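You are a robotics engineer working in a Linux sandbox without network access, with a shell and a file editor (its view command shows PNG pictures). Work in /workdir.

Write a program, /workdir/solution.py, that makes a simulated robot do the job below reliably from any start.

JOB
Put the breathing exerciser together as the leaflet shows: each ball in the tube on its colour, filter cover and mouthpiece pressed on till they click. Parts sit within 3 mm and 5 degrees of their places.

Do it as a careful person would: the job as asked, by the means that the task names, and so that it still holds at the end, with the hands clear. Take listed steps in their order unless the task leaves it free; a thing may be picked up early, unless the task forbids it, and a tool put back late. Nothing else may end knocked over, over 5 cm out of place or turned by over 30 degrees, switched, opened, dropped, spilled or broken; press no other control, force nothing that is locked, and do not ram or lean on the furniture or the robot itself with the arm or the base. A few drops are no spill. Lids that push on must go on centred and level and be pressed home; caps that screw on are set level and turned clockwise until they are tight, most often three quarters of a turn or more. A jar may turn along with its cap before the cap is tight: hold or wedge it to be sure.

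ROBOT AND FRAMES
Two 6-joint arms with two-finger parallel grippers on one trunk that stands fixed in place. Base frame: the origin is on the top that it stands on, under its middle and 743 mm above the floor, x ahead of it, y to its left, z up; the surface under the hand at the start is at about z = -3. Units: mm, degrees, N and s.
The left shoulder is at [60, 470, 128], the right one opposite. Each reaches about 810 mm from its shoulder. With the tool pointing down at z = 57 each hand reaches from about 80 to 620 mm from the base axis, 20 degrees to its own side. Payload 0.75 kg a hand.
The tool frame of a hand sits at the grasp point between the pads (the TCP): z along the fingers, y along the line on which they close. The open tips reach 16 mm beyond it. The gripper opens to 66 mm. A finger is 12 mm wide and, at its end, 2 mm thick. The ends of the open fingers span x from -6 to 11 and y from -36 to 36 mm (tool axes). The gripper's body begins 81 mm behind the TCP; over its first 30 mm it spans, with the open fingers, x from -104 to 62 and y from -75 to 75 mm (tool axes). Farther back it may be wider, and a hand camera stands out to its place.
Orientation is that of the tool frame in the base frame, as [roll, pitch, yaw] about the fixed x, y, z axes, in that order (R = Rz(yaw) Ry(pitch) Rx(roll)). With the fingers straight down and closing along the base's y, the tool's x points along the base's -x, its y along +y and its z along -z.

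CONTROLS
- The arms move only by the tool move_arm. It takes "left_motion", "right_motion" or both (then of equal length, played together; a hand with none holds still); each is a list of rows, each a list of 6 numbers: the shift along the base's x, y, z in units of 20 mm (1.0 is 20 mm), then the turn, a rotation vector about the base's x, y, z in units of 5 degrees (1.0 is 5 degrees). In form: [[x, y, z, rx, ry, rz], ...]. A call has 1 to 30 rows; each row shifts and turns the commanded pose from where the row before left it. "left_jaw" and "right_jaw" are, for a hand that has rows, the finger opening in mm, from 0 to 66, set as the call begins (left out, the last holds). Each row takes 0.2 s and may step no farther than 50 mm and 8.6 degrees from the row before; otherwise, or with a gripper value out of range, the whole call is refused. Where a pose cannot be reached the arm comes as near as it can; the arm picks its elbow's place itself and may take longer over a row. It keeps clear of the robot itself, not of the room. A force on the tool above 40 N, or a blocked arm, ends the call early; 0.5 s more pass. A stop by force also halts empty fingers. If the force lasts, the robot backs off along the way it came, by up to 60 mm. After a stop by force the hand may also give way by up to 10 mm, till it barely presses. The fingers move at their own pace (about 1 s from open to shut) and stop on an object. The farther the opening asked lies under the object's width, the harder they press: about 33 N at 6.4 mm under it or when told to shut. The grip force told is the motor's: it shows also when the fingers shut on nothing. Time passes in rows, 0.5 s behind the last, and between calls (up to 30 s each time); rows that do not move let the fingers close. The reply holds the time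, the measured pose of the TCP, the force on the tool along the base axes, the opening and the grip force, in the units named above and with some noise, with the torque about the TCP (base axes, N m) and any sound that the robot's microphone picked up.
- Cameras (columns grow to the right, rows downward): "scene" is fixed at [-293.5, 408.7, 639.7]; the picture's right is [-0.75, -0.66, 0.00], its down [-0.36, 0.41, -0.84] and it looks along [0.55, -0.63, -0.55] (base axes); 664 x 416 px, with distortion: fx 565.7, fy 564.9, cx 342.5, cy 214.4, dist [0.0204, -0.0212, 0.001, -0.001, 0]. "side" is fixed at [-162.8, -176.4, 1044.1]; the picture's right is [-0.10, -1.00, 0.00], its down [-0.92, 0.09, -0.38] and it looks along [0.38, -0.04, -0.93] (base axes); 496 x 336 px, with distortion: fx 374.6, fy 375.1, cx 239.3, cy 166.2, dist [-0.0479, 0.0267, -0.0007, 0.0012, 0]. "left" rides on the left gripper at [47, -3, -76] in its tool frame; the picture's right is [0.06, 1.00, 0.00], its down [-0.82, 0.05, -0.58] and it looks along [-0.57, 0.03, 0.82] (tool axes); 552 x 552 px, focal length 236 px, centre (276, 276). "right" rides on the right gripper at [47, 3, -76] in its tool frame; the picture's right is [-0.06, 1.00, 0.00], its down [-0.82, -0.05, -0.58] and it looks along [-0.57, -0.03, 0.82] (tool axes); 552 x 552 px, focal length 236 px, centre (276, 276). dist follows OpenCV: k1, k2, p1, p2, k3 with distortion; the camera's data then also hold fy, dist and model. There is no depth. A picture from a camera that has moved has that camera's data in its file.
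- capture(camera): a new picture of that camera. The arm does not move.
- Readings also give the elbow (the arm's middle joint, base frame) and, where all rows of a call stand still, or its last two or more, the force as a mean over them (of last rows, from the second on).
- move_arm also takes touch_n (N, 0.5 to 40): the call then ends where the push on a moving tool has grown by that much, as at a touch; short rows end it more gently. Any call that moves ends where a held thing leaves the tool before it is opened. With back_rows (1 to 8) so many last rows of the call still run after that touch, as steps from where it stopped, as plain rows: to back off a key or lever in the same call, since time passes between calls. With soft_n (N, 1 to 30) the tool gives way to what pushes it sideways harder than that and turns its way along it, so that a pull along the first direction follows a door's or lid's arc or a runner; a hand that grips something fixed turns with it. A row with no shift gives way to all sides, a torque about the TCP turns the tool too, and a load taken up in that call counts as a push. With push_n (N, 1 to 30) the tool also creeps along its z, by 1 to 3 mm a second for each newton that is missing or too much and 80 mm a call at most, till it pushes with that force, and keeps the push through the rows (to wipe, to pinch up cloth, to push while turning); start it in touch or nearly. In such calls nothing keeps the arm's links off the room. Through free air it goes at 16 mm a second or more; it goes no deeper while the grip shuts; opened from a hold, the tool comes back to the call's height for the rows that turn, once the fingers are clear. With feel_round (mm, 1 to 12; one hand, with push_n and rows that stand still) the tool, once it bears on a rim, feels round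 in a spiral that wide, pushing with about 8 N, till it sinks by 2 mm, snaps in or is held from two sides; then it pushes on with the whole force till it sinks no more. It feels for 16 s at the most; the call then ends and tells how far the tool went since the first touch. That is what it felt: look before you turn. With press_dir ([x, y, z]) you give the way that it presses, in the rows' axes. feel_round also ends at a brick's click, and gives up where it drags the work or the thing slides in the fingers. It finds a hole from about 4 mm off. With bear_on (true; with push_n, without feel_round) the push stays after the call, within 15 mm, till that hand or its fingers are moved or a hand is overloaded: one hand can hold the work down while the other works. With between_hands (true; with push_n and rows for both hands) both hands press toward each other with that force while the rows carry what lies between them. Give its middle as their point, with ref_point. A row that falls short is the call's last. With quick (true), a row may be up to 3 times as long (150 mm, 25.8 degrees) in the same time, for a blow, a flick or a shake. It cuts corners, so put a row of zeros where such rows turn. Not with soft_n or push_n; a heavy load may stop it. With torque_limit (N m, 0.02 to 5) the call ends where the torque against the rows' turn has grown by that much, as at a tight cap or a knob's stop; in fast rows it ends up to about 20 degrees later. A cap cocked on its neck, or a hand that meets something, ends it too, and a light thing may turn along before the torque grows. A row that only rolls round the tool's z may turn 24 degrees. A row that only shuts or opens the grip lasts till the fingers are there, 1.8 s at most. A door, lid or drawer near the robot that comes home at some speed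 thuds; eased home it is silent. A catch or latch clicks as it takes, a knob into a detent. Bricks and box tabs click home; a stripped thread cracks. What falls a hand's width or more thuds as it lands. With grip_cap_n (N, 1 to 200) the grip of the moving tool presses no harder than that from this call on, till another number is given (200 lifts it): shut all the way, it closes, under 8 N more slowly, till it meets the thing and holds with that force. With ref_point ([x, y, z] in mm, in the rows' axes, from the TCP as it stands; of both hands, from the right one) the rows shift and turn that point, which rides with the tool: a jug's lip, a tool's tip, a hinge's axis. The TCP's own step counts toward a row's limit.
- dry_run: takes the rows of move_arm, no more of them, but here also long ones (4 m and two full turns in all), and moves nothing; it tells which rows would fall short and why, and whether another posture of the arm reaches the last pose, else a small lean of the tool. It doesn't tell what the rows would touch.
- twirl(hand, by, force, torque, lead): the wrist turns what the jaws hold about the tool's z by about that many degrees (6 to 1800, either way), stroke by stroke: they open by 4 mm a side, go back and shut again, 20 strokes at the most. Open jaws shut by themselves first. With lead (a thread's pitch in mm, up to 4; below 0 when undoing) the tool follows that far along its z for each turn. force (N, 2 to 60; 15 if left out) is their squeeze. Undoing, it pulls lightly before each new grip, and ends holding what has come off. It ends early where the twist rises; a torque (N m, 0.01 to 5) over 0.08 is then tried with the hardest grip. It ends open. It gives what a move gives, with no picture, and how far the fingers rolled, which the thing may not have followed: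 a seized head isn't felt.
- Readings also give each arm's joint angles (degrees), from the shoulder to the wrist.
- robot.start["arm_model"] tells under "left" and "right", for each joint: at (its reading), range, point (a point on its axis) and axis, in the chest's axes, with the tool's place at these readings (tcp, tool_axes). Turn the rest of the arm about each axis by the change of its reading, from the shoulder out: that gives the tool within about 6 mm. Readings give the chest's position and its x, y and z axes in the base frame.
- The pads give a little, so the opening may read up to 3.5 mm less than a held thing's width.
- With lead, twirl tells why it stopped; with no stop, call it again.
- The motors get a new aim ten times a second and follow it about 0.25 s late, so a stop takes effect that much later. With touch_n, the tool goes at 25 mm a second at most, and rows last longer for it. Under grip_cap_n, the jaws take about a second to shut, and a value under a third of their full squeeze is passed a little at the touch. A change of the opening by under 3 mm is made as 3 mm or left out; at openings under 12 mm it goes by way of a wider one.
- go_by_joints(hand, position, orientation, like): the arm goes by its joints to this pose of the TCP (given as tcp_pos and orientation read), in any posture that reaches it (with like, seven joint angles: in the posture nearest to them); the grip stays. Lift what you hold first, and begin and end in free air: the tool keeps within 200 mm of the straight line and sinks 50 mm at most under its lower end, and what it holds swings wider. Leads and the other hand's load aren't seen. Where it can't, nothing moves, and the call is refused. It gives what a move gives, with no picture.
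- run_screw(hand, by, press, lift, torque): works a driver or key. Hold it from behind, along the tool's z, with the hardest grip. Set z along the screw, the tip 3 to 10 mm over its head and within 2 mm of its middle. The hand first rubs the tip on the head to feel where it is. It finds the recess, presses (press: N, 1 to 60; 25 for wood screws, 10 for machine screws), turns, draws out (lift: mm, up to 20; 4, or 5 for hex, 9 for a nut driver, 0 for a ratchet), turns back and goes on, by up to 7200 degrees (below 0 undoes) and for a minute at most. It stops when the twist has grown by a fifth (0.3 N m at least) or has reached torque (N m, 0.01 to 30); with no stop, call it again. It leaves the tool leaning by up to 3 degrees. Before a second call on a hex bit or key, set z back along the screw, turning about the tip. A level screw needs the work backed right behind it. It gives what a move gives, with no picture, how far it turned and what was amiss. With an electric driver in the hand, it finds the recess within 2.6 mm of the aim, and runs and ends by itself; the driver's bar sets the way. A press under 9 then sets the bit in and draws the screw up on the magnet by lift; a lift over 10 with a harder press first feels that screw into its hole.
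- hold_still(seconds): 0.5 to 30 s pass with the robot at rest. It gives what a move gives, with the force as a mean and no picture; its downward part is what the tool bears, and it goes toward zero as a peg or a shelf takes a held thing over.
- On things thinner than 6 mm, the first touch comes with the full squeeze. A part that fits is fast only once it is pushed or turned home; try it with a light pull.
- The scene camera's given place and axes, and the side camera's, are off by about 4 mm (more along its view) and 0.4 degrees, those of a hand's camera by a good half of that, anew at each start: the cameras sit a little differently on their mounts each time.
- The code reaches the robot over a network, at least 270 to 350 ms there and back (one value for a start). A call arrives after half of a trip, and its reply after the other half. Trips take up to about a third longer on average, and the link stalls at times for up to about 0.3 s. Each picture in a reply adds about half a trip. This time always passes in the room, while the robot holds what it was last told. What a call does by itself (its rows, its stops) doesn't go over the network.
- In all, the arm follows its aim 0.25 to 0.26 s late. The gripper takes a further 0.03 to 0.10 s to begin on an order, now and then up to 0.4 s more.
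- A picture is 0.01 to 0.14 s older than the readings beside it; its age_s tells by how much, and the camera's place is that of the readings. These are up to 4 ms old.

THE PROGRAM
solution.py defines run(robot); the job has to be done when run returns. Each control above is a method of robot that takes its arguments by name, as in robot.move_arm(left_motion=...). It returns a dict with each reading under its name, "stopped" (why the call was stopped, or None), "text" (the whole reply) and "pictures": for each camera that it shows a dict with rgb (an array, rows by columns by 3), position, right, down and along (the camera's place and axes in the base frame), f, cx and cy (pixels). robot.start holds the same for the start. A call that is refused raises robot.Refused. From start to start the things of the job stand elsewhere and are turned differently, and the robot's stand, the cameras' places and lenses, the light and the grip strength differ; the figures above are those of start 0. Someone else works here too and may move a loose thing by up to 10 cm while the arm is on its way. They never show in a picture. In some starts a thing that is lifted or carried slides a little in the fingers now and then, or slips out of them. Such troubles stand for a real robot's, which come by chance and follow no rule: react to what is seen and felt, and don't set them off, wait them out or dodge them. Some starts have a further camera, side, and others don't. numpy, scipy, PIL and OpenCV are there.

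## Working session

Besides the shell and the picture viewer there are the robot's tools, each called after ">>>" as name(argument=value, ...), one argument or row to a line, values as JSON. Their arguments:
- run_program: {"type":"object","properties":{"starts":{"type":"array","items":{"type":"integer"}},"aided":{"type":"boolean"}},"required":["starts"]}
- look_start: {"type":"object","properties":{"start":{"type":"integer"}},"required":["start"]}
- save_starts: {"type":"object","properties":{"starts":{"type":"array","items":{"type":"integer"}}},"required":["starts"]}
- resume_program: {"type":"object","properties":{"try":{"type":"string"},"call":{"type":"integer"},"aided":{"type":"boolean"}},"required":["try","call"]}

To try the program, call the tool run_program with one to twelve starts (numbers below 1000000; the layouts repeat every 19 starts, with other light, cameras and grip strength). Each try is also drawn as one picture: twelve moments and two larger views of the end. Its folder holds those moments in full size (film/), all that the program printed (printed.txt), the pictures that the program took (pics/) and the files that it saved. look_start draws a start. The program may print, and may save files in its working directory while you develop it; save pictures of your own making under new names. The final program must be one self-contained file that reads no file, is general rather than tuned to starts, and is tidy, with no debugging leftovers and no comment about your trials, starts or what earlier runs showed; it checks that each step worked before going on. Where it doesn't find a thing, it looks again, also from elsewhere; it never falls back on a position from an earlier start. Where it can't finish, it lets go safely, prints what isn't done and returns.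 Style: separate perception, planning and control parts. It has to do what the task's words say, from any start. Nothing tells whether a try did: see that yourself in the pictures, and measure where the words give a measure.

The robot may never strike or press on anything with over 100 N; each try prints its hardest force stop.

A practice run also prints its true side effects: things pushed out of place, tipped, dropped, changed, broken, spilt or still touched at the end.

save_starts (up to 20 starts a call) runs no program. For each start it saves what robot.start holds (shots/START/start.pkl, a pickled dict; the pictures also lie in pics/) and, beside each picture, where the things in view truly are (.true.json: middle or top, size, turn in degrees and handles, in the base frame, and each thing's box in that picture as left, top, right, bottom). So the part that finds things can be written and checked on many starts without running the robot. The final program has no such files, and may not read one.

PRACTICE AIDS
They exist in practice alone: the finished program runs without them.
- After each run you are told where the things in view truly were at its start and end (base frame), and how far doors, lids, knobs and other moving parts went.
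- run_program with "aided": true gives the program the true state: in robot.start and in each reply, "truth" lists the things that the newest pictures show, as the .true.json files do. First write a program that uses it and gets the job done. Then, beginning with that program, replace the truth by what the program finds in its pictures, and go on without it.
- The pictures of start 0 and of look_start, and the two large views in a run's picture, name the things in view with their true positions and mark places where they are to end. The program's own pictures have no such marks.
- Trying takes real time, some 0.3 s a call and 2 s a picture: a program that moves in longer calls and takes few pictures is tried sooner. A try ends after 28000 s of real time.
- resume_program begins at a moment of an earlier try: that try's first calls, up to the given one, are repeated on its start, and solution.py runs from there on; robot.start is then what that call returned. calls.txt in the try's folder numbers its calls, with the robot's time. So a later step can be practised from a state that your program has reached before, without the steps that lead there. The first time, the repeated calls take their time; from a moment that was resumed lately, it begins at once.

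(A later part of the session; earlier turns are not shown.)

```bash
cd /workdir && cat src/j_control.py src/k_job.py
```

```text
# ======================================================================================
# Control
# ======================================================================================

class Setback(Exception):
    """A step didn't go as planned."""


class NoWay(Setback):
    """The arm can't get to a pose, and hasn't moved."""


def tool_reading(reply, hand):
    angles = Rotation.from_euler("xyz", reply[hand + "_orientation"], degrees=True)
    return make_pose(angles.as_matrix(), reply[hand + "_tcp_pos"])


class Arm:
    """Moves one arm, making up for the friction and sag of its joints."""

    ROW_UNITS = np.array([20.0] * 3 + [5 * DEG] * 3)
    # How far the command leads each joint to bear the arm, and how much more to move it:
    # a constant part, and a part for each 100 mm of the hand's lever about that joint.
    SAG = DEG * np.array([(0, 0.3, 0, 0, 0, 0), (0, 0.28, 0.16, 0.44, 0.29, 0)])
    FRICTION = DEG * np.array([(0.14, 0.04, 0.2, 0.13, 0.15, 0.13), (0, 0.15, 0.07, 0, 0, 0)])
    LEAD_AT_REST = DEG * np.array([0, -0.72, -0.44, 0, 0, 0])
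    # N mm for a radian.
    STIFFNESS = 1e3 * np.array([43, 265, 227, 78, 55, 10.4])

    def __init__(self, robot, hand):
        self.robot, self.hand, self.reply = robot, hand, robot.start
        reading = tool_reading(robot.start, hand)
        self.model = ArmModel(hand, inverse(reading) @ picture_pose(robot.start["pictures"][hand]))
        self.ideal = ArmModel(hand)
        self.joints, self.trim = nominal_joints(hand, reading), np.zeros(6)
        self.command = self.joints + self.LEAD_AT_REST
        self.held = None
        self.clicked = False

    @property
    def tool(self):
        return self.model.tool(self.joints)

    @property
    def gap(self):
        return self.reply[self.hand + "_finger_gap"]

    @property
    def force(self):
        return np.array(self.reply[self.hand + "_wrist_force"])

    @property
    def squeezes(self):
        return self.reply[self.hand + "_grasp_force"] > 3

    @property
    def grips(self):
        """Whether the held part is still between the fingers."""
        return (-4.5 < self.gap - self.held.hold.width < 7
                and "left the tool" not in str(self.reply["stopped"]))

    def height_over(self, target):
        return apply(self.tool, self.held.middle[None])[0, Z] - target.middle[Z]

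    def look(self):
        picture = self.robot.capture(camera=self.hand)["pictures"][self.hand]
        view = View(picture, self.model, self.gap)
        self.joints = view.joints
        return view

    def send(self, commands, **options):
        """Plays joint commands, each in as few rows as it needs."""
        if not np.isfinite(commands).all():
            raise NoWay("the arm can't reach there")
        commands = np.vstack([self.legal_rows(*pair)
                              for pair in itertools.pairwise([self.command, *commands])])
        for first in range(0, len(commands), 30):
            chunk = commands[first:first + 30]
            poses = self.ideal.tool(np.vstack([self.command, chunk]))
            rows = step_between(poses[:-1], poses[1:]) / self.ROW_UNITS
            try:
                self.reply = self.robot.move_arm(**{self.hand + "_motion": rows.round(6).tolist()},
                                                 **options)
            except self.robot.Refused as refusal:
                raise Setback(f"a move was refused: {refusal}") from refusal
            self.joints = nominal_joints(self.hand, tool_reading(self.reply, self.hand))
            self.clicked |= any(sound in str(self.reply.get("heard")) for sound in ("click", "snap"))
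            hitch = self.reply["stopped"] or "out of reach" in self.reply["text"] and "it fell short"
            self.command = self.joints + self.leads(self.joints)[0] if hitch else chunk[-1]
            if self.held and not self.grips:
                name, self.held = self.held.shape.name, None
                raise Setback(f"the {name} slipped out")
            if hitch:
                raise Setback(f"a move ended early: {hitch}")

    def set_gap(self, gap):
        self.send([self.command], **{self.hand + "_jaw": float(gap)})

    def follow(self, path, pace=40.0):
        """Goes through close-set joint positions at up to pace mm a row, easing in and out."""
        start, path = self.joints, np.vstack([self.joints, path])
        poses = self.ideal.tool(path)
        steps = step_between(poses[:-1], poses[1:])
        rows = np.r_[0, np.cumsum(np.maximum(norm(steps[:, :3]) / pace,
                                             norm(steps[:, 3:]) / (7.5 * DEG)))]
        count = int(rows[-1] + 1.0) + (rows[-1] > 2)
        shares = np.ones(count)
        if count > 3:
            shares[[0, -1]] = 0.5
        marks = np.cumsum(shares) / shares.sum() * rows[-1]
        goals = np.array([np.interp(marks, rows, column) for column in path.T]).T
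        tension, commands = self.tension(), []
        for goal, move in zip(goals, np.diff(np.vstack([start, goals]), axis=0)):
            tension += (np.sign(move) - tension) * np.minimum(abs(move) / (0.15 * DEG), 1)
            self.trim *= np.exp(-abs(move).max() / (60 * DEG))
            sag, friction = self.leads(goal)
            commands.append(goal + sag + tension * friction)
        self.send(commands)
        self.learn_trim(self.joints - (goals[-2] if count > 1 else start), tension)

    def go_straight(self, goal, pace=15.0):
        step = step_between(self.tool, goal)
        shares = np.linspace(0, 1, 2 + int(norm(step[:3]) / 10))[1:, None]
        path = self.model.joints(nudge(self.tool, shares * step))
        if joint_margin(path).min() < -9 * DEG or abs(path - self.joints).max() > 90 * DEG:
            raise NoWay("the arm can't reach there")
        self.follow(path, pace)

    def leads(self, joints):
        """The lead at which each joint floats, and how far from that its friction holds it."""
        weight = apply(self.ideal.tool(joints), np.array([(0, 0, -110)]))[0]
        lever = self.ideal.jacobian(joints, weight)[Z] / 100
        return (self.SAG[0] + self.SAG[1] * lever + self.trim,
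                self.FRICTION[0] + self.FRICTION[1] * abs(lever))

    def tension(self):
        """How near each joint is to sliding: -1 backward, 1 forward."""
        sag, friction = self.leads(self.joints)
        return np.clip((self.command - self.joints - sag) / friction, -1, 1)

    def slack(self, direction):
        """How much farther the command must lead each joint for it to move that way."""
        return self.leads(self.joints)[1] * (1 - direction * self.tension())

    def learn_trim(self, moved, driven):
        sag, friction = self.leads(self.joints)
        surplus = self.command - self.joints - sag
        sliding = moved * np.sign(driven) > 0.08 * DEG
        self.trim += surplus - np.where(sliding, friction * np.sign(moved),
                                        np.clip(surplus, -friction, friction))

    def legal_rows(self, start, end):
        step = step_between(self.ideal.tool(start), self.ideal.tool(end))
        count = 1 + int(max(norm(step[:3]) / 49, norm(step[3:]) / (8.5 * DEG)))
        return np.linspace(start, end, count + 1)[1:]

    def inch(self, step, point, direction):
        """Makes a small step with a point of the tool, minding errors along direction least.

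        It prefers the joints that needn't turn back through their friction.
        """
        weights = np.diag([1, 1, 1] + [0.7 / DEG] * 3)
        weights[:3, :3] -= 0.6 * np.outer(direction, direction)
        effect = weights @ self.model.jacobian(self.joints, (self.tool @ shift(*point))[:3, 3])
        signs = np.array([[1], [-1]])
        lever, slack = norm(effect.T), self.slack(signs)
        effort = lever * (0.03 + 0.1 * np.sqrt(slack * lever))
        moves = nnls(np.vstack([np.hstack([effect, -effect]), np.diag(effort.ravel())]),
                     np.r_[weights @ step, np.zeros(12)])[0].reshape(2, 6)
        drive = (signs * (moves + np.minimum(0.6 * slack, 3 * moves))).sum(0)
        self.send([self.command + drive])
        return drive

    def home_in(self, goal, point, direction, tolerance):
        """Brings a point of the tool to its goal along a direction, in ever smaller steps."""
        for attempt in range(20):
            error = step_between(self.tool @ shift(*point), goal @ shift(*point))
            ahead = error[:3] @ direction
            aside = np.hypot(norm(error[:3] - ahead * direction), 0.4 * norm(error[3:]) / DEG)
            if abs(ahead) < 0.5 + tolerance and aside < tolerance:
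                return
            keep = 0 if ahead < 3 * tolerance and aside < 2 * tolerance else 0.35 * ahead
            error[:3] -= direction * max(keep, min(ahead - 0.5, aside - tolerance), 0)
            before = self.joints
            drive = self.inch(error, point, direction)
            if norm(self.force) > 22:
                self.ease()
                raise Setback("the hand met something")
            self.learn_trim(self.joints - before, drive)
            tolerance += 0.1 * (attempt > 3)

    def sink(self, goal, point, force):
        """Lowers a point of the tool to its goal and a little beyond, or until it bears a force."""
        start = self.tool[Z, 3]
        for _ in range(30):
            error = step_between(self.tool @ shift(*point), goal @ shift(*point))
            if error[Z] > 4:
                return
            sunk = start - self.tool[Z, 3]
            error *= 0.8 if sunk < 5 else 0.3
            error[Z] = -1.5 if sunk < 5 else -2.5
            self.inch(error, point, -UP)
            if self.force[Z] > force or norm(self.force) > 25:
                return

    def press(self, point, force):
        """Adds a downward force through a point, by way of the joints' springiness."""
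        torques = self.model.jacobian(self.joints, point)[Z] * -force
        self.send([self.command + torques / self.STIFFNESS])

    def press_until_click(self, point, travel):
        """Presses ever harder until something clicks or the hand has sunk by travel mm."""
        floor = self.tool[Z, 3] - travel
        for _ in range(16):
            if self.clicked or norm(self.force) > 32 or self.tool[Z, 3] < floor:
                break
            self.press(point, 3.5)
        self.ease()

    def ease(self):
        """Stops pressing."""
        self.send([self.joints + self.leads(self.joints)[0]])


# ======================================================================================
# The job
# ======================================================================================

# Where the right hand looks round from, and mirrored the left: x, y, z, then in degrees the
# tool's yaw, its lean and the heading of that lean. A hand waits at the first while idle.
SURVEY = [(260, -470, 300, 0, 0, 0), (250, -400, 170, 100, 20, -20), (330, -540, 300, 70, 20, -90),
          (480, -470, 300, 130, 20, 10), (480, -330, 300, -40, 20, 90), (440, -170, 300, 20, 25, 30),
          (320, -280, 400, 60, 35, 50), (330, -150, 300, 120, 30, -10), (220, -170, 300, -10, 20, 130),
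          (240, -60, 170, 20, 15, 100), (220, -230, 180, 70, 0, 0)]
# Where a part is aimed, from its seat as seen, in one try after another.
AIM_OFFSETS = ((0, 0), (0, 0), (0, 0), (1.4, 0), (-0.7, 1.2), (-0.7, -1.2),
               (-2, 0), (1, 1.7), (1, -1.7))


def survey_poses(hand):
    side = 1 if hand == "right" else -1
    x, y, z, yaw, lean, heading = (np.array(SURVEY) * [1, side, 1, side * DEG, DEG, side * DEG]).T
    return (shift(x, y, z) @ turn(Z, heading) @ turn(Y, -lean) @ turn(Z, yaw - heading)
            @ turn(Y, np.pi))


class Job:
    def __init__(self, robot):
        self.arms = {hand: Arm(robot, hand) for hand in HANDS}
        self.models = {hand: arm.model for hand, arm in self.arms.items()}
        self.working, self.transfer, self.clicked = self.arms["left"], None, []
        self.world = World()

    # ---- Looking

    def survey(self):
        """Looks over the table with both hands, calibrates them and finds everything."""
        tours = {hand: self.models[hand].joints(survey_poses(hand)) for hand in HANDS}
        for hand, arm in self.arms.items():
            drawn_in = np.r_[arm.joints[0], tours[hand][0, 1:]]
            arm.follow(np.vstack([joint_line(arm.joints, drawn_in),
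                                  joint_line(drawn_in, tours[hand][0])]))
        views = []
        for hand in HANDS[::-1]:
            arm = self.arms[hand]
            for joints in np.roll(tours[hand], -1, 0):
                arm.follow(joint_line(arm.joints, joints))
                views.append(arm.look())
            locate_mount(views[-len(SURVEY):])
        self.understand(views)

    def understand(self, views):
        self.world.find_fixtures(views, Calibration(views, self.models).solve())
        self.world.find_missing(views, slack=5, askew=False)
        move = self.world.level()
        for model in self.models.values():
            model.move_by(move)
        for view in views:
            view.locate()
        self.world.refresh(views)

    def look(self, arm):
        """Takes a view, and finds from it how a held part sits in the fingers."""
        view = arm.look()
        self.world.carried = arm.held and arm.held.shape
        if arm.held:
            arm.held = part_in_fingers(arm.held, view, self.world.things())
        return view

    def look_from(self, arm, tools):
        """Views from those of the tool poses that the arm can get to."""
        views = []
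        for tool in tools:
            with suppress(NoWay):
                self.travel(arm, tool)
                views.append(self.look(arm))
        return views

    def look_round(self, place):
        """Views of a place from several sides."""
        arm = self.working
        if not arm.held:
            arm = self.take_turn(min(HANDS, key=lambda hand: norm(SHOULDER[hand] - place)
                                     - 150 * (hand == arm.hand)))
        return self.look_from(arm, lookouts(arm.model, place, hand_spheres(arm.gap, arm.held),
                                            self.world.things()))

    def look_everywhere(self):
        return [view for hand in HANDS
                for view in self.look_from(self.take_turn(hand), survey_poses(hand))]

    def locate(self, thing, views, reach):
        if not self.world.track(thing, views, reach):
            raise Setback(f"the {thing.shape.name} isn't where it was")

    def ball_shows(self, seat):
        """Whether a look down its tube shows a ball; None if neither hand can look there."""
        ball = self.world.in_seat(seat)
        for arm in sorted(self.arms.values(), key=lambda arm: arm is not self.working):
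            tool = bore_lookout(arm.model, arm.tool, arm.gap, ball, self.world.things())
            if tool is not None:
                for view in self.look_from(self.take_turn(arm.hand), [tool]):
                    return shows_ball(ball, view)
        return None

    # ---- Moving

    def travel(self, arm, tool):
        goal = arm.model.joints(tool)
        plan = joint_margin(goal) > -9 * DEG and plan_path(
            arm.model, arm.joints, goal, hand_spheres(arm.gap, arm.held), self.world.things())
        if not plan:
            raise NoWay("there is no free way")
        path, rooms = plan
        arm.follow(path, np.clip(1.1 * ndimage.minimum_filter1d(rooms, 7), 12, 40))

    def park(self, arm):
        waiting = survey_poses(arm.hand)[0]
        if norm(arm.tool[:3, 3] - waiting[:3, 3]) > 60:
            self.travel(arm, waiting)

    def take_turn(self, hand):
        """The arm of that hand, once the other one is out of its way."""
        if self.working is not self.arms[hand]:
            self.park(self.working)
            self.working = self.arms[hand]
        return self.working

    # ---- Handling parts

    def pick(self, arm, transfer):
        part, hold = transfer.part, transfer.held.hold
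        self.travel(arm, transfer.pick @ shift(z=-STAND_OFF))
        arm.set_gap(hold.opening)
        self.locate(part, [self.look(arm)], 10)
        arm.go_straight(aligned(transfer.pick, transfer.held, part) @ shift(z=-32))
        self.locate(part, [self.look(arm)], 4)
        grasp = off_ground(aligned(transfer.pick, transfer.held, part), hold.opening,
                           ground_under(part, self.world.things(but=part)))
        arm.home_in(grasp, (PAD_X, 0, TIP_Z), grasp[:3, Z], 1.0)
        arm.set_gap(hold.width - 9)
        arm.held = transfer.held
        if not arm.grips:
            self.let_go(arm, hold)
            raise Setback(f"the fingers missed the {part.shape.name}")
        self.world.loose.remove(part)
        arm.go_straight(shift(z=LIFT) @ arm.tool, pace=8)
        self.look(arm)

    def let_go(self, arm, hold):
        arm.held = None
        arm.set_gap(np.clip(arm.gap + 8, hold.opening, 66))
        arm.go_straight(arm.tool @ shift(z=-STAND_OFF), pace=10)

    def set_down(self, arm, transfer):
        def above(height):
            return shift(z=height) @ aligned(transfer.place, arm.held, transfer.target)

        self.travel(arm, above(LIFT))
        self.look(arm)
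        arm.home_in(above(2), arm.held.middle, -UP, 1.5)
        arm.sink(above(0), arm.held.middle, 5)
        arm.ease()
        self.world.loose.append(transfer.target)
        self.let_go(arm, arm.held.hold)

    def line_up(self, arm, tool, seat, offset):
        """Brings the held part to just above the mouth of its seat, if the base is still there."""
        def above(height):
            return shift(*offset, height + seat.depth) @ aligned(
                tool, arm.held, self.world.in_seat(seat, seat.drop))

        views = self.look_from(arm, base_lookouts(arm.model, arm.gap, arm.held, above(HOVER), self.world))
        if not self.world.track(self.world.base, views, 6):
            return False
        if norm(arm.tool[:3, 3] - above(HOVER)[:3, 3]) > 12:
            self.travel(arm, above(HOVER))
        arm.go_straight(above(HOVER / 2), pace=8)
        self.look(arm)
        arm.home_in(above(1.5), arm.held.pose[:3, 3], -UP, 1.5 if seat.drop else 0.6)
        return True

    def insert(self, arm, seat, offset):
        """Lowers the held part into its seat, or lifts it again if it doesn't go in."""
        home, arm.clicked = self.world.in_seat(seat), False
        arm.sink(shift(*offset) @ aligned(arm.tool, arm.held, home), arm.held.pose[:3, 3], 7.5)
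        for _ in range(5):
            if 2.5 < arm.height_over(home) < seat.depth - 3 and norm(arm.force) < 18:
                arm.press(home.middle, 3)
        self.look(arm)
        short = arm.height_over(home)
        if arm.clicked or short < (8 if seat.ledge else 3):
            return True
        arm.go_straight(shift(z=seat.depth + HOVER - short) @ arm.tool, pace=4)
        return False

    def click_on(self, arm, seat):
        """Presses the held part till it clicks. If the fingers slide, they go on to its ledge."""
        home, arm.held = self.world.in_seat(seat), None
        arm.press_until_click(home.middle, 6)
        for _ in range(2):
            if not arm.clicked:
                arm.set_gap(HOLDS[seat.shape].opening)
                arm.go_straight(on_ledge(arm.tool, self.world.in_seat(seat, seat.ledge + 5)), pace=4)
                arm.set_gap(0)
                arm.press_until_click(home.middle, 12)
        if arm.clicked:
            self.clicked.append(seat)

    def install(self, arm, transfer, seat):
        for offset in AIM_OFFSETS:
            if not self.line_up(arm, transfer.place, seat, offset):
                transfer = self.follow_base(arm, transfer, seat)
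            elif seat.drop or self.insert(arm, seat, offset):
                break
        else:
            raise Setback(f"the {seat.name} doesn't go home")
        self.world.seated.append(seat)
        with suppress(Setback):
            self.click_on(arm, seat) if seat.ledge else arm.ease()
        self.let_go(arm, HOLDS[seat.shape])
        self.confirm(arm, seat)

    def follow_base(self, arm, transfer, seat):
        """Finds the base anew, and the way to bring the held part to it."""
        self.world.refresh(self.look_round(self.world.base.middle))
        transfer = self.world.of_shape(BASE) and redirect(
            arm.model, transfer, [self.world.in_seat(seat, seat.drop)], seat.depth + HOVER,
            self.world.things())
        if not transfer:
            raise Setback("the base has gone out of this hand's reach")
        return transfer

    def confirm(self, arm, seat):
        """Checks by sight that a part that was let go sits in its seat."""
        world = self.world
        if seat.drop:
            if self.ball_shows(seat) is False:
                world.seated.remove(seat)
                raise Setback(f"the {seat.name} isn't in its tube")
            return
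        views = [self.look(arm)]
        world.track(world.base, views, 4)
        if world.sits_home(seat, views):
            return
        views = self.look_round(world.in_seat(seat).middle)
        world.track(world.base, views, 10)
        if not (world.sits_home(seat, views) or seat in self.clicked):
            world.loose += filter(None, [world.seen_at(seat, views)])
            world.seated.remove(seat)
            raise Setback(f"the {seat.name} doesn't sit in its place")

    def put_aside(self, arm, transfer):
        """Sets the held part down on free table, as it lay or upright."""
        part, things = transfer.part, self.world.things()
        places = resting_places(part.shape, free_spots(part.middle, things, 3),
                                part.shape.rests[:2] + [part.rest], things)
        places += [] if overlaps(part, things) else [part]
        aside = redirect(arm.model, transfer, places, LIFT, things)
        self.set_down(arm, aside or replace(transfer, target=part, place=transfer.pick))

    # ---- The course of the job

    def advance(self, seats):
        """Makes the easiest move toward filling one of the seats."""
        transfer, seat = plan_move(self.models, self.world, seats)
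        if not transfer:
            self.seek(seats)
            return
        arm, self.transfer = self.take_turn(transfer.hand), transfer
        self.pick(arm, transfer)
        if seat:
            self.install(arm, transfer, seat)
        else:
            self.set_down(arm, transfer)
            if transfer.held.hold.tilt:
                self.world.loose.remove(transfer.target)
                self.recover()

    def seek(self, seats):
        """Looks for the missing parts: down the tubes for balls, or else all over the table."""
        world = self.world
        filled = [seat for seat in seats if seat.drop and world.of_shape(BASE)
                  and not world.of_shape(seat.shape) and self.ball_shows(seat)]
        world.seated += filled
        if not filled:
            world.refresh(self.look_everywhere())

    def recover(self):
        """Frees the working hand, and looks at what has become of the things there."""
        arm = self.working
        place = apply(arm.tool, np.array([(0, 0, 50.0)]))[0]
        for _ in range(3):
            with suppress(Setback):
                if arm.held:
                    self.put_aside(arm, self.transfer)
        with suppress(Setback):
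            arm.held = None
            if arm.squeezes:
                arm.set_gap(min(arm.gap + 15, 66))
            self.travel(arm, shift(z=max(10, TUBE.height + 40 - arm.tool[Z, 3])) @ arm.tool)
            arm.set_gap(66)
        with suppress(Setback):
            self.world.refresh(self.look_round(place))

    def complete(self, step):
        """Works on one of the leaflet's steps, and tells whether it got done."""
        for _ in range(6 + 2 * len(step)):
            seats = [seat for seat in step if seat not in self.world.seated]
            if not seats:
                break
            try:
                self.advance(seats)
            except Setback as setback:
                print(f"Looking again: {setback}.")
                self.recover()
        return all(map(self.is_done, step))

    def is_done(self, seat):
        return seat in self.world.seated and (seat in self.clicked or not seat.ledge)

    def assemble(self):
        self.survey()
        for step in STEPS:
            if not self.complete(step):
                break
        with suppress(Setback):
            self.park(self.working)


def run(robot):
    job = Job(robot)
    job.assemble()
    undone = [seat.name for step in STEPS for seat in step if not job.is_done(seat)]
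    print(f"Not done: {', '.join(undone)}." if undone else "The exerciser is put together.")
```

```bash
cd /workdir && cat exp/dev.py exp/t_plan.py exp/drop.py exp/e_flip.py exp/s.sh exp/sb.sh exp/ed.py; ls runs | tail -20
```

```text
# ---------------- dev only
import pickle as _pk, time as _time, traceback as _tb
np.set_printoptions(suppress=True,linewidth=220,precision=1)
_L=None;_R=None
def _log(*a): print(f'[{len(_R.log)-1:3d} {_R.t:5.0f}]',*a,file=_L,flush=True)
class Rec:
    def __init__(s,robot): s.robot=robot;s.start=robot.start;s.Refused=robot.Refused;s.log=[('start',{},robot.start)];s.t=0;s.notes=[]
    def __getattr__(s,n):
        def f(**k):
            r=getattr(s.robot,n)(**k);s.t=r.get('t',s.t)
            q=dict(r);q['pictures']={c:{**p,'rgb':cv2.imencode('.png',p['rgb'])[1]} for c,p in r.get('pictures',{}).items()};s.log.append((n,k,q))
            if n!='capture':
                x=[l for l in r['text'].splitlines() if not l.startswith(('left','right','chest','t:'))]
                if r.get('stopped') or any(w in r['text'].lower() for w in('sound','heard','click','thud','micro')): _log('  TEXT',x)
            return r
        return f
def _wrap(owner,name,post):
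    f=getattr(owner,name) if owner else globals()[name]
    def g(*a,**k):
        t=_time.process_time();n=len(_R.log)
        r=f(*a,**k);post(r,_time.process_time()-t,len(_R.log)-n,*a,**k);return r
    setattr(owner,name,g) if owner else globals().__setitem__(name,g)
_D6=np.array([1,1,1,DEG,DEG,DEG])
def _tilt(T): return round(float(np.arccos(np.clip(-T[2,2],-1,1))/DEG))
def _home(r,t,n,arm,goal,point,d,tol): _log('  home_in',n,step_between(goal@shift(*point),arm.tool@shift(*point))/_D6)
_wrap(Arm,'home_in',_home)
def _sink(r,t,n,arm,*a): _log('    sink/press',np.round(a[-1],1),(arm.tool@arm.held.pose)[:3,3] if arm.held else arm.tool[:3,3],'F',arm.force,'gap',arm.gap)
_wrap(Arm,'press',_sink)
_wrap(Arm,'set_gap',lambda r,t,n,arm,g,**k:_log('  gap',g,arm.gap,arm.reply[arm.hand+'_grasp_force']))
_wrap(Job,'travel',lambda r,t,n,j,arm,T,*a:_log('  travel',arm.hand,T[:3,3],'err',step_between(T,arm.tool)/_D6,f'{t:.1f}s'))
_wrap(World,'refresh',lambda r,t,n,w,*a,**k:_log('refresh',f'{t:.1f}s',*[f'{x.shape.name}{x.middle}t{180-_tilt(x.pose)}' for x in w.loose]))
_wrap(Job,'insert',lambda r,t,n,j,arm,seat,o:_log('  PUSH',seat.name,r,f'short {arm.height_over(j.world.in_seat(seat)):.1f}',((arm.tool@arm.held.pose)[:2,3]-j.world.in_seat(seat).pose[:2,3]),n))
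import sys as _sys
_inch0=Arm.inch
def _inch(arm,*a):
    r=_inch0(arm,*a)
    if _sys._getframe(1).f_code.co_name=='sink': _sink(0,0,0,arm,0)
    return r
Arm.inch=_inch
_wrap(World,'sits_home',lambda r,t,n,w,seat,v:_log('  HOME',seat.name,r))
_wrap(None,'shows_ball',lambda r,t,n,b,v:_log('  BALL',r,np.bincount(v.labels_at(b.middle+grid(np.linspace(-5,5,7),np.linspace(-5,5,7),[5])))))
_fit0=fit
def fit(thing,views,spread,reach,others=(),frame=None):
    r=_fit0(thing,views,spread,reach,others,frame)
    if len(views)<=2 and not (frame is not None and reach==12 and norm(r[0].pose[:3,3]-_R.notes[-1]['p1'][:3,3])<.5):
        _log('  fit',thing.shape.name,'held' if frame is not None else '',r[0].middle,'d',r[0].middle-thing.middle,step_between(thing.pose,r[0].pose)[3:]/DEG,f'{r[1]:.2f}')
        _R.notes.append(dict(shape=thing.shape.name,seated=[x.name for x in _R.job.world.seated],p0=thing.pose.copy(),p1=r[0].pose.copy(),views=[v.index for v in views],spread=spread,reach=reach,others=[(o.shape.name,o.pose.copy()) for o in others],frame=frame,sup=r[1]))
    return r
def _look(r,t,n,arm): r.index=len(_R.log)-1
_wrap(Arm,'look',_look)
_pick0=Job.pick
def _pick(j,arm,tr):
    _log('PICK',tr.part.shape.name,tr.hand,f'cost {tr.cost:.1f}',tr.part.middle,'->',tr.target.middle,'tilt',_tilt(tr.pick),_tilt(tr.place),'held',tr.held.pose[:3,3]);return _pick0(j,arm,tr)
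Job.pick=_pick
def _sb(s,*a): Exception.__init__(s,*a);_log('SETBACK',*a)
Setback.__init__=_sb
_init0=Job.__init__
def _init(j,robot): _R.job=j;_init0(j,robot)
Job.__init__=_init
_run0=run
def run(robot):
    global _L,_R
    _L=open('dev.txt','w');_R=Rec(robot)
    try: _run0(_R)
    except Exception: print(_tb.format_exc()[-700:]);_log(_tb.format_exc())
    finally:
        _pk.dump(_R.log,open('log.pkl','wb'));_pk.dump(({h:m.errors for h,m in _R.job.models.items()},_R.notes),open('cal2.pkl','wb'));_log('END cpu',_time.process_time())
exec(open('/workdir/exp/off.py').read())
sys.path.insert(0,'/workdir/exp');from lay import truth
def true_world(s):
    w=World();tr=truth(s);z0=[t for t in tr if 'base' in t['name']][0]['foot_top_z'][0]
    for t in tr:
        x=true_thing(t)
        if x: x.pose=shift(z=-z0)@x.pose;w.loose.append(x)
        P=shift(*t['centre'][:2])@turn(Z,t['yaw']*DEG)
        if 'leaf' in t['name']: w.fixtures.append(Thing(STAND,P@shift(y=-96)@turn(X,60*DEG)@shift(y=157)))
        if 'pot' in t['name']: w.fixtures.append(Thing(PLANT,P))
    return w
class Fake(Job):
    def __init__(j,s):
        j.world=true_world(s);j.models={h:ArmModel(h) for h in HANDS};j.out=[]
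    def take_turn(j,h): return h
    def look_everywhere(j): raise Setback('missing')
    def pick(j,h,t):
        m=j.models[h];q0=m.joints(survey_poses(h)[0]);H=HOLDS[t.part.shape]
        a=plan_path(m,q0,m.joints(t.pick@shift(z=-STAND_OFF)),hand_spheres(H.opening),j.world.things())
        j.world.loose.remove(t.part)
        b=plan_path(m,m.joints(shift(z=LIFT)@t.pick),m.joints(shift(z=34 if t.target.pose[2,3]<100 else 20)@t.place),hand_spheres(H.width,t.held),j.world.things())
        j.out.append(f"{t.part.shape.name[-4:]}{h[0].upper()}{t.cost:.1f}({np.arccos(min(1,-t.pick[2,2]))/DEG:.0f},{np.arccos(min(1,-t.place[2,2]))/DEG:.0f})"+('' if a else '!A')+('' if b else '!B'))
    def install(j,h,t,seat): j.world.seated.append(seat)
    def set_down(j,h,t): j.world.loose.append(t.target);j.out[-1]+='>'
if __name__=='__main__':
  for s in map(int,sys.argv[1:]):
    j=Fake(s);t0=time.time()
    for step in STEPS:
        for _ in range(3*len(step)):
            seats=[x for x in step if x not in j.world.seated]
            if not seats: break
            try: j.advance(seats)
            except Setback as e: j.out.append(f'[{e}]');j.world.seated.append(seats[0])
    print(s,f'{time.time()-t0:.0f}s',*j.out,flush=True)

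_DROP={};_rng=None
_send0=Arm.send
def _send(arm,commands,**o):
    global _rng
    if _rng is None: _rng=np.random.default_rng(int(abs(_R.start['left_tcp_pos'][0]*1e3+_R.start['right_tcp_pos'][1]*10))+SEED)
    if arm.held and len(commands)>6:
        sh=arm.held.shape
        if sh not in _DROP:
            _DROP[sh]=1
            if _rng.random()<ODDS.get(sh.name[-4:],0):
                k=_rng.integers(2,len(commands)-3);arm.held=None;w=HOLDS[sh].width
                _send0(arm,commands[:k]);_send0(arm,commands[k:k+4],**{arm.hand+'_jaw':w+8.});_send0(arm,[arm.command],**{arm.hand+'_jaw':w-9.})
                _log('INJECT',sh.name,arm.tool[:3,3]);raise Setback(f'the {sh.name} was dropped on purpose')
    return _send0(arm,commands,**o)
Arm.send=_send

def _assemble(j):
    j.survey();rng=np.random.default_rng(1);w=j.world;out=[]
    def true_tilt(): return [t['tilt'] for n,k,r in _R.log[::-1] if n=='capture' for t in r['truth'] if 'bridge' in t['name']][0]
    for n in range(11):
        try:
            B=w.of_shape(BRIDGE)
            if not B: out.append(f'lost({true_tilt()})');w.refresh(j.look_everywhere());continue
            out.append(f'{180-_tilt(B[0].pose)}({true_tilt()})')
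            if B[0].pose[2,2]<.7: j.advance(STEPS[2]);continue
            tr,seat=plan_move(j.models,w,STEPS[2]);arm,j.transfer=j.take_turn(tr.hand),tr;j.pick(arm,tr)
            spot=free_spots(np.array([330,-260.,0]),w.things(),3)[rng.integers(3)][:3,3];d=unit(np.r_[rng.normal(size=2),0])
            T=make_pose(survey_poses(arm.hand)[0][:3,:3]@turn(Z,rng.uniform(-1,1))[:3,:3],spot+[0,0,rng.uniform(120,175)]-60*d)
            j.travel(arm,T);Q=arm.model.joints(make_pose(position=np.outer(np.arange(1,6)*rng.uniform(10,30),d))@T);Q=Q+arm.command-arm.joints
            arm.send(Q[:1]);arm.held=None;arm.send(Q[1:],**{arm.hand+'_jaw':46.});_log('INJECT');j.recover()
        except Setback as e: out.append(f'[{e}]');j.recover()
    print(*out)
Job.assemble=_assemble
#!/bin/bash
# s.sh run from to : dev.txt lines between calls
awk -v a=$2 -v b=$3 '{n=substr($0,2,4)+0; if(n>=a&&n<=b)print}' /workdir/runs/$1/dev.txt | sed -E 's/^\[ *([0-9]+) +[0-9]+\] +/\1 /; s/ +/ /g; s/\[ /[/g' | cut -c1-${4:-150}
#!/bin/bash
# sb.sh run before after maxcount : context of setbacks
grep -m${4:-9} -B${2:-4} -A${3:-0} SETBACK /workdir/runs/$1/dev.txt | sed -E 's/^\[ *([0-9]+) +[0-9]+\] +/\1 /; s/ +/ /g; s/\[ /[/g' | cut -c1-${5:-130}
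def sub(f,a,b):
    f='/workdir/src/'+[x for x in __import__('os').listdir('/workdir/src') if x.startswith(f+'_')][0]
    s=open(f).read();assert s.count(a)==1,(f,a,s.count(a));open(f,'w').write(s.replace(a,b))
014_start10
014_start11
014_start12
014_start13
014_start14
014_start15
014_start8
014_start9
015_start12
015_start16
015_start17
015_start18
015_start2
015_start3
015_start5
015_start6
016_start17
016_start18
016_start4
016_start5
```

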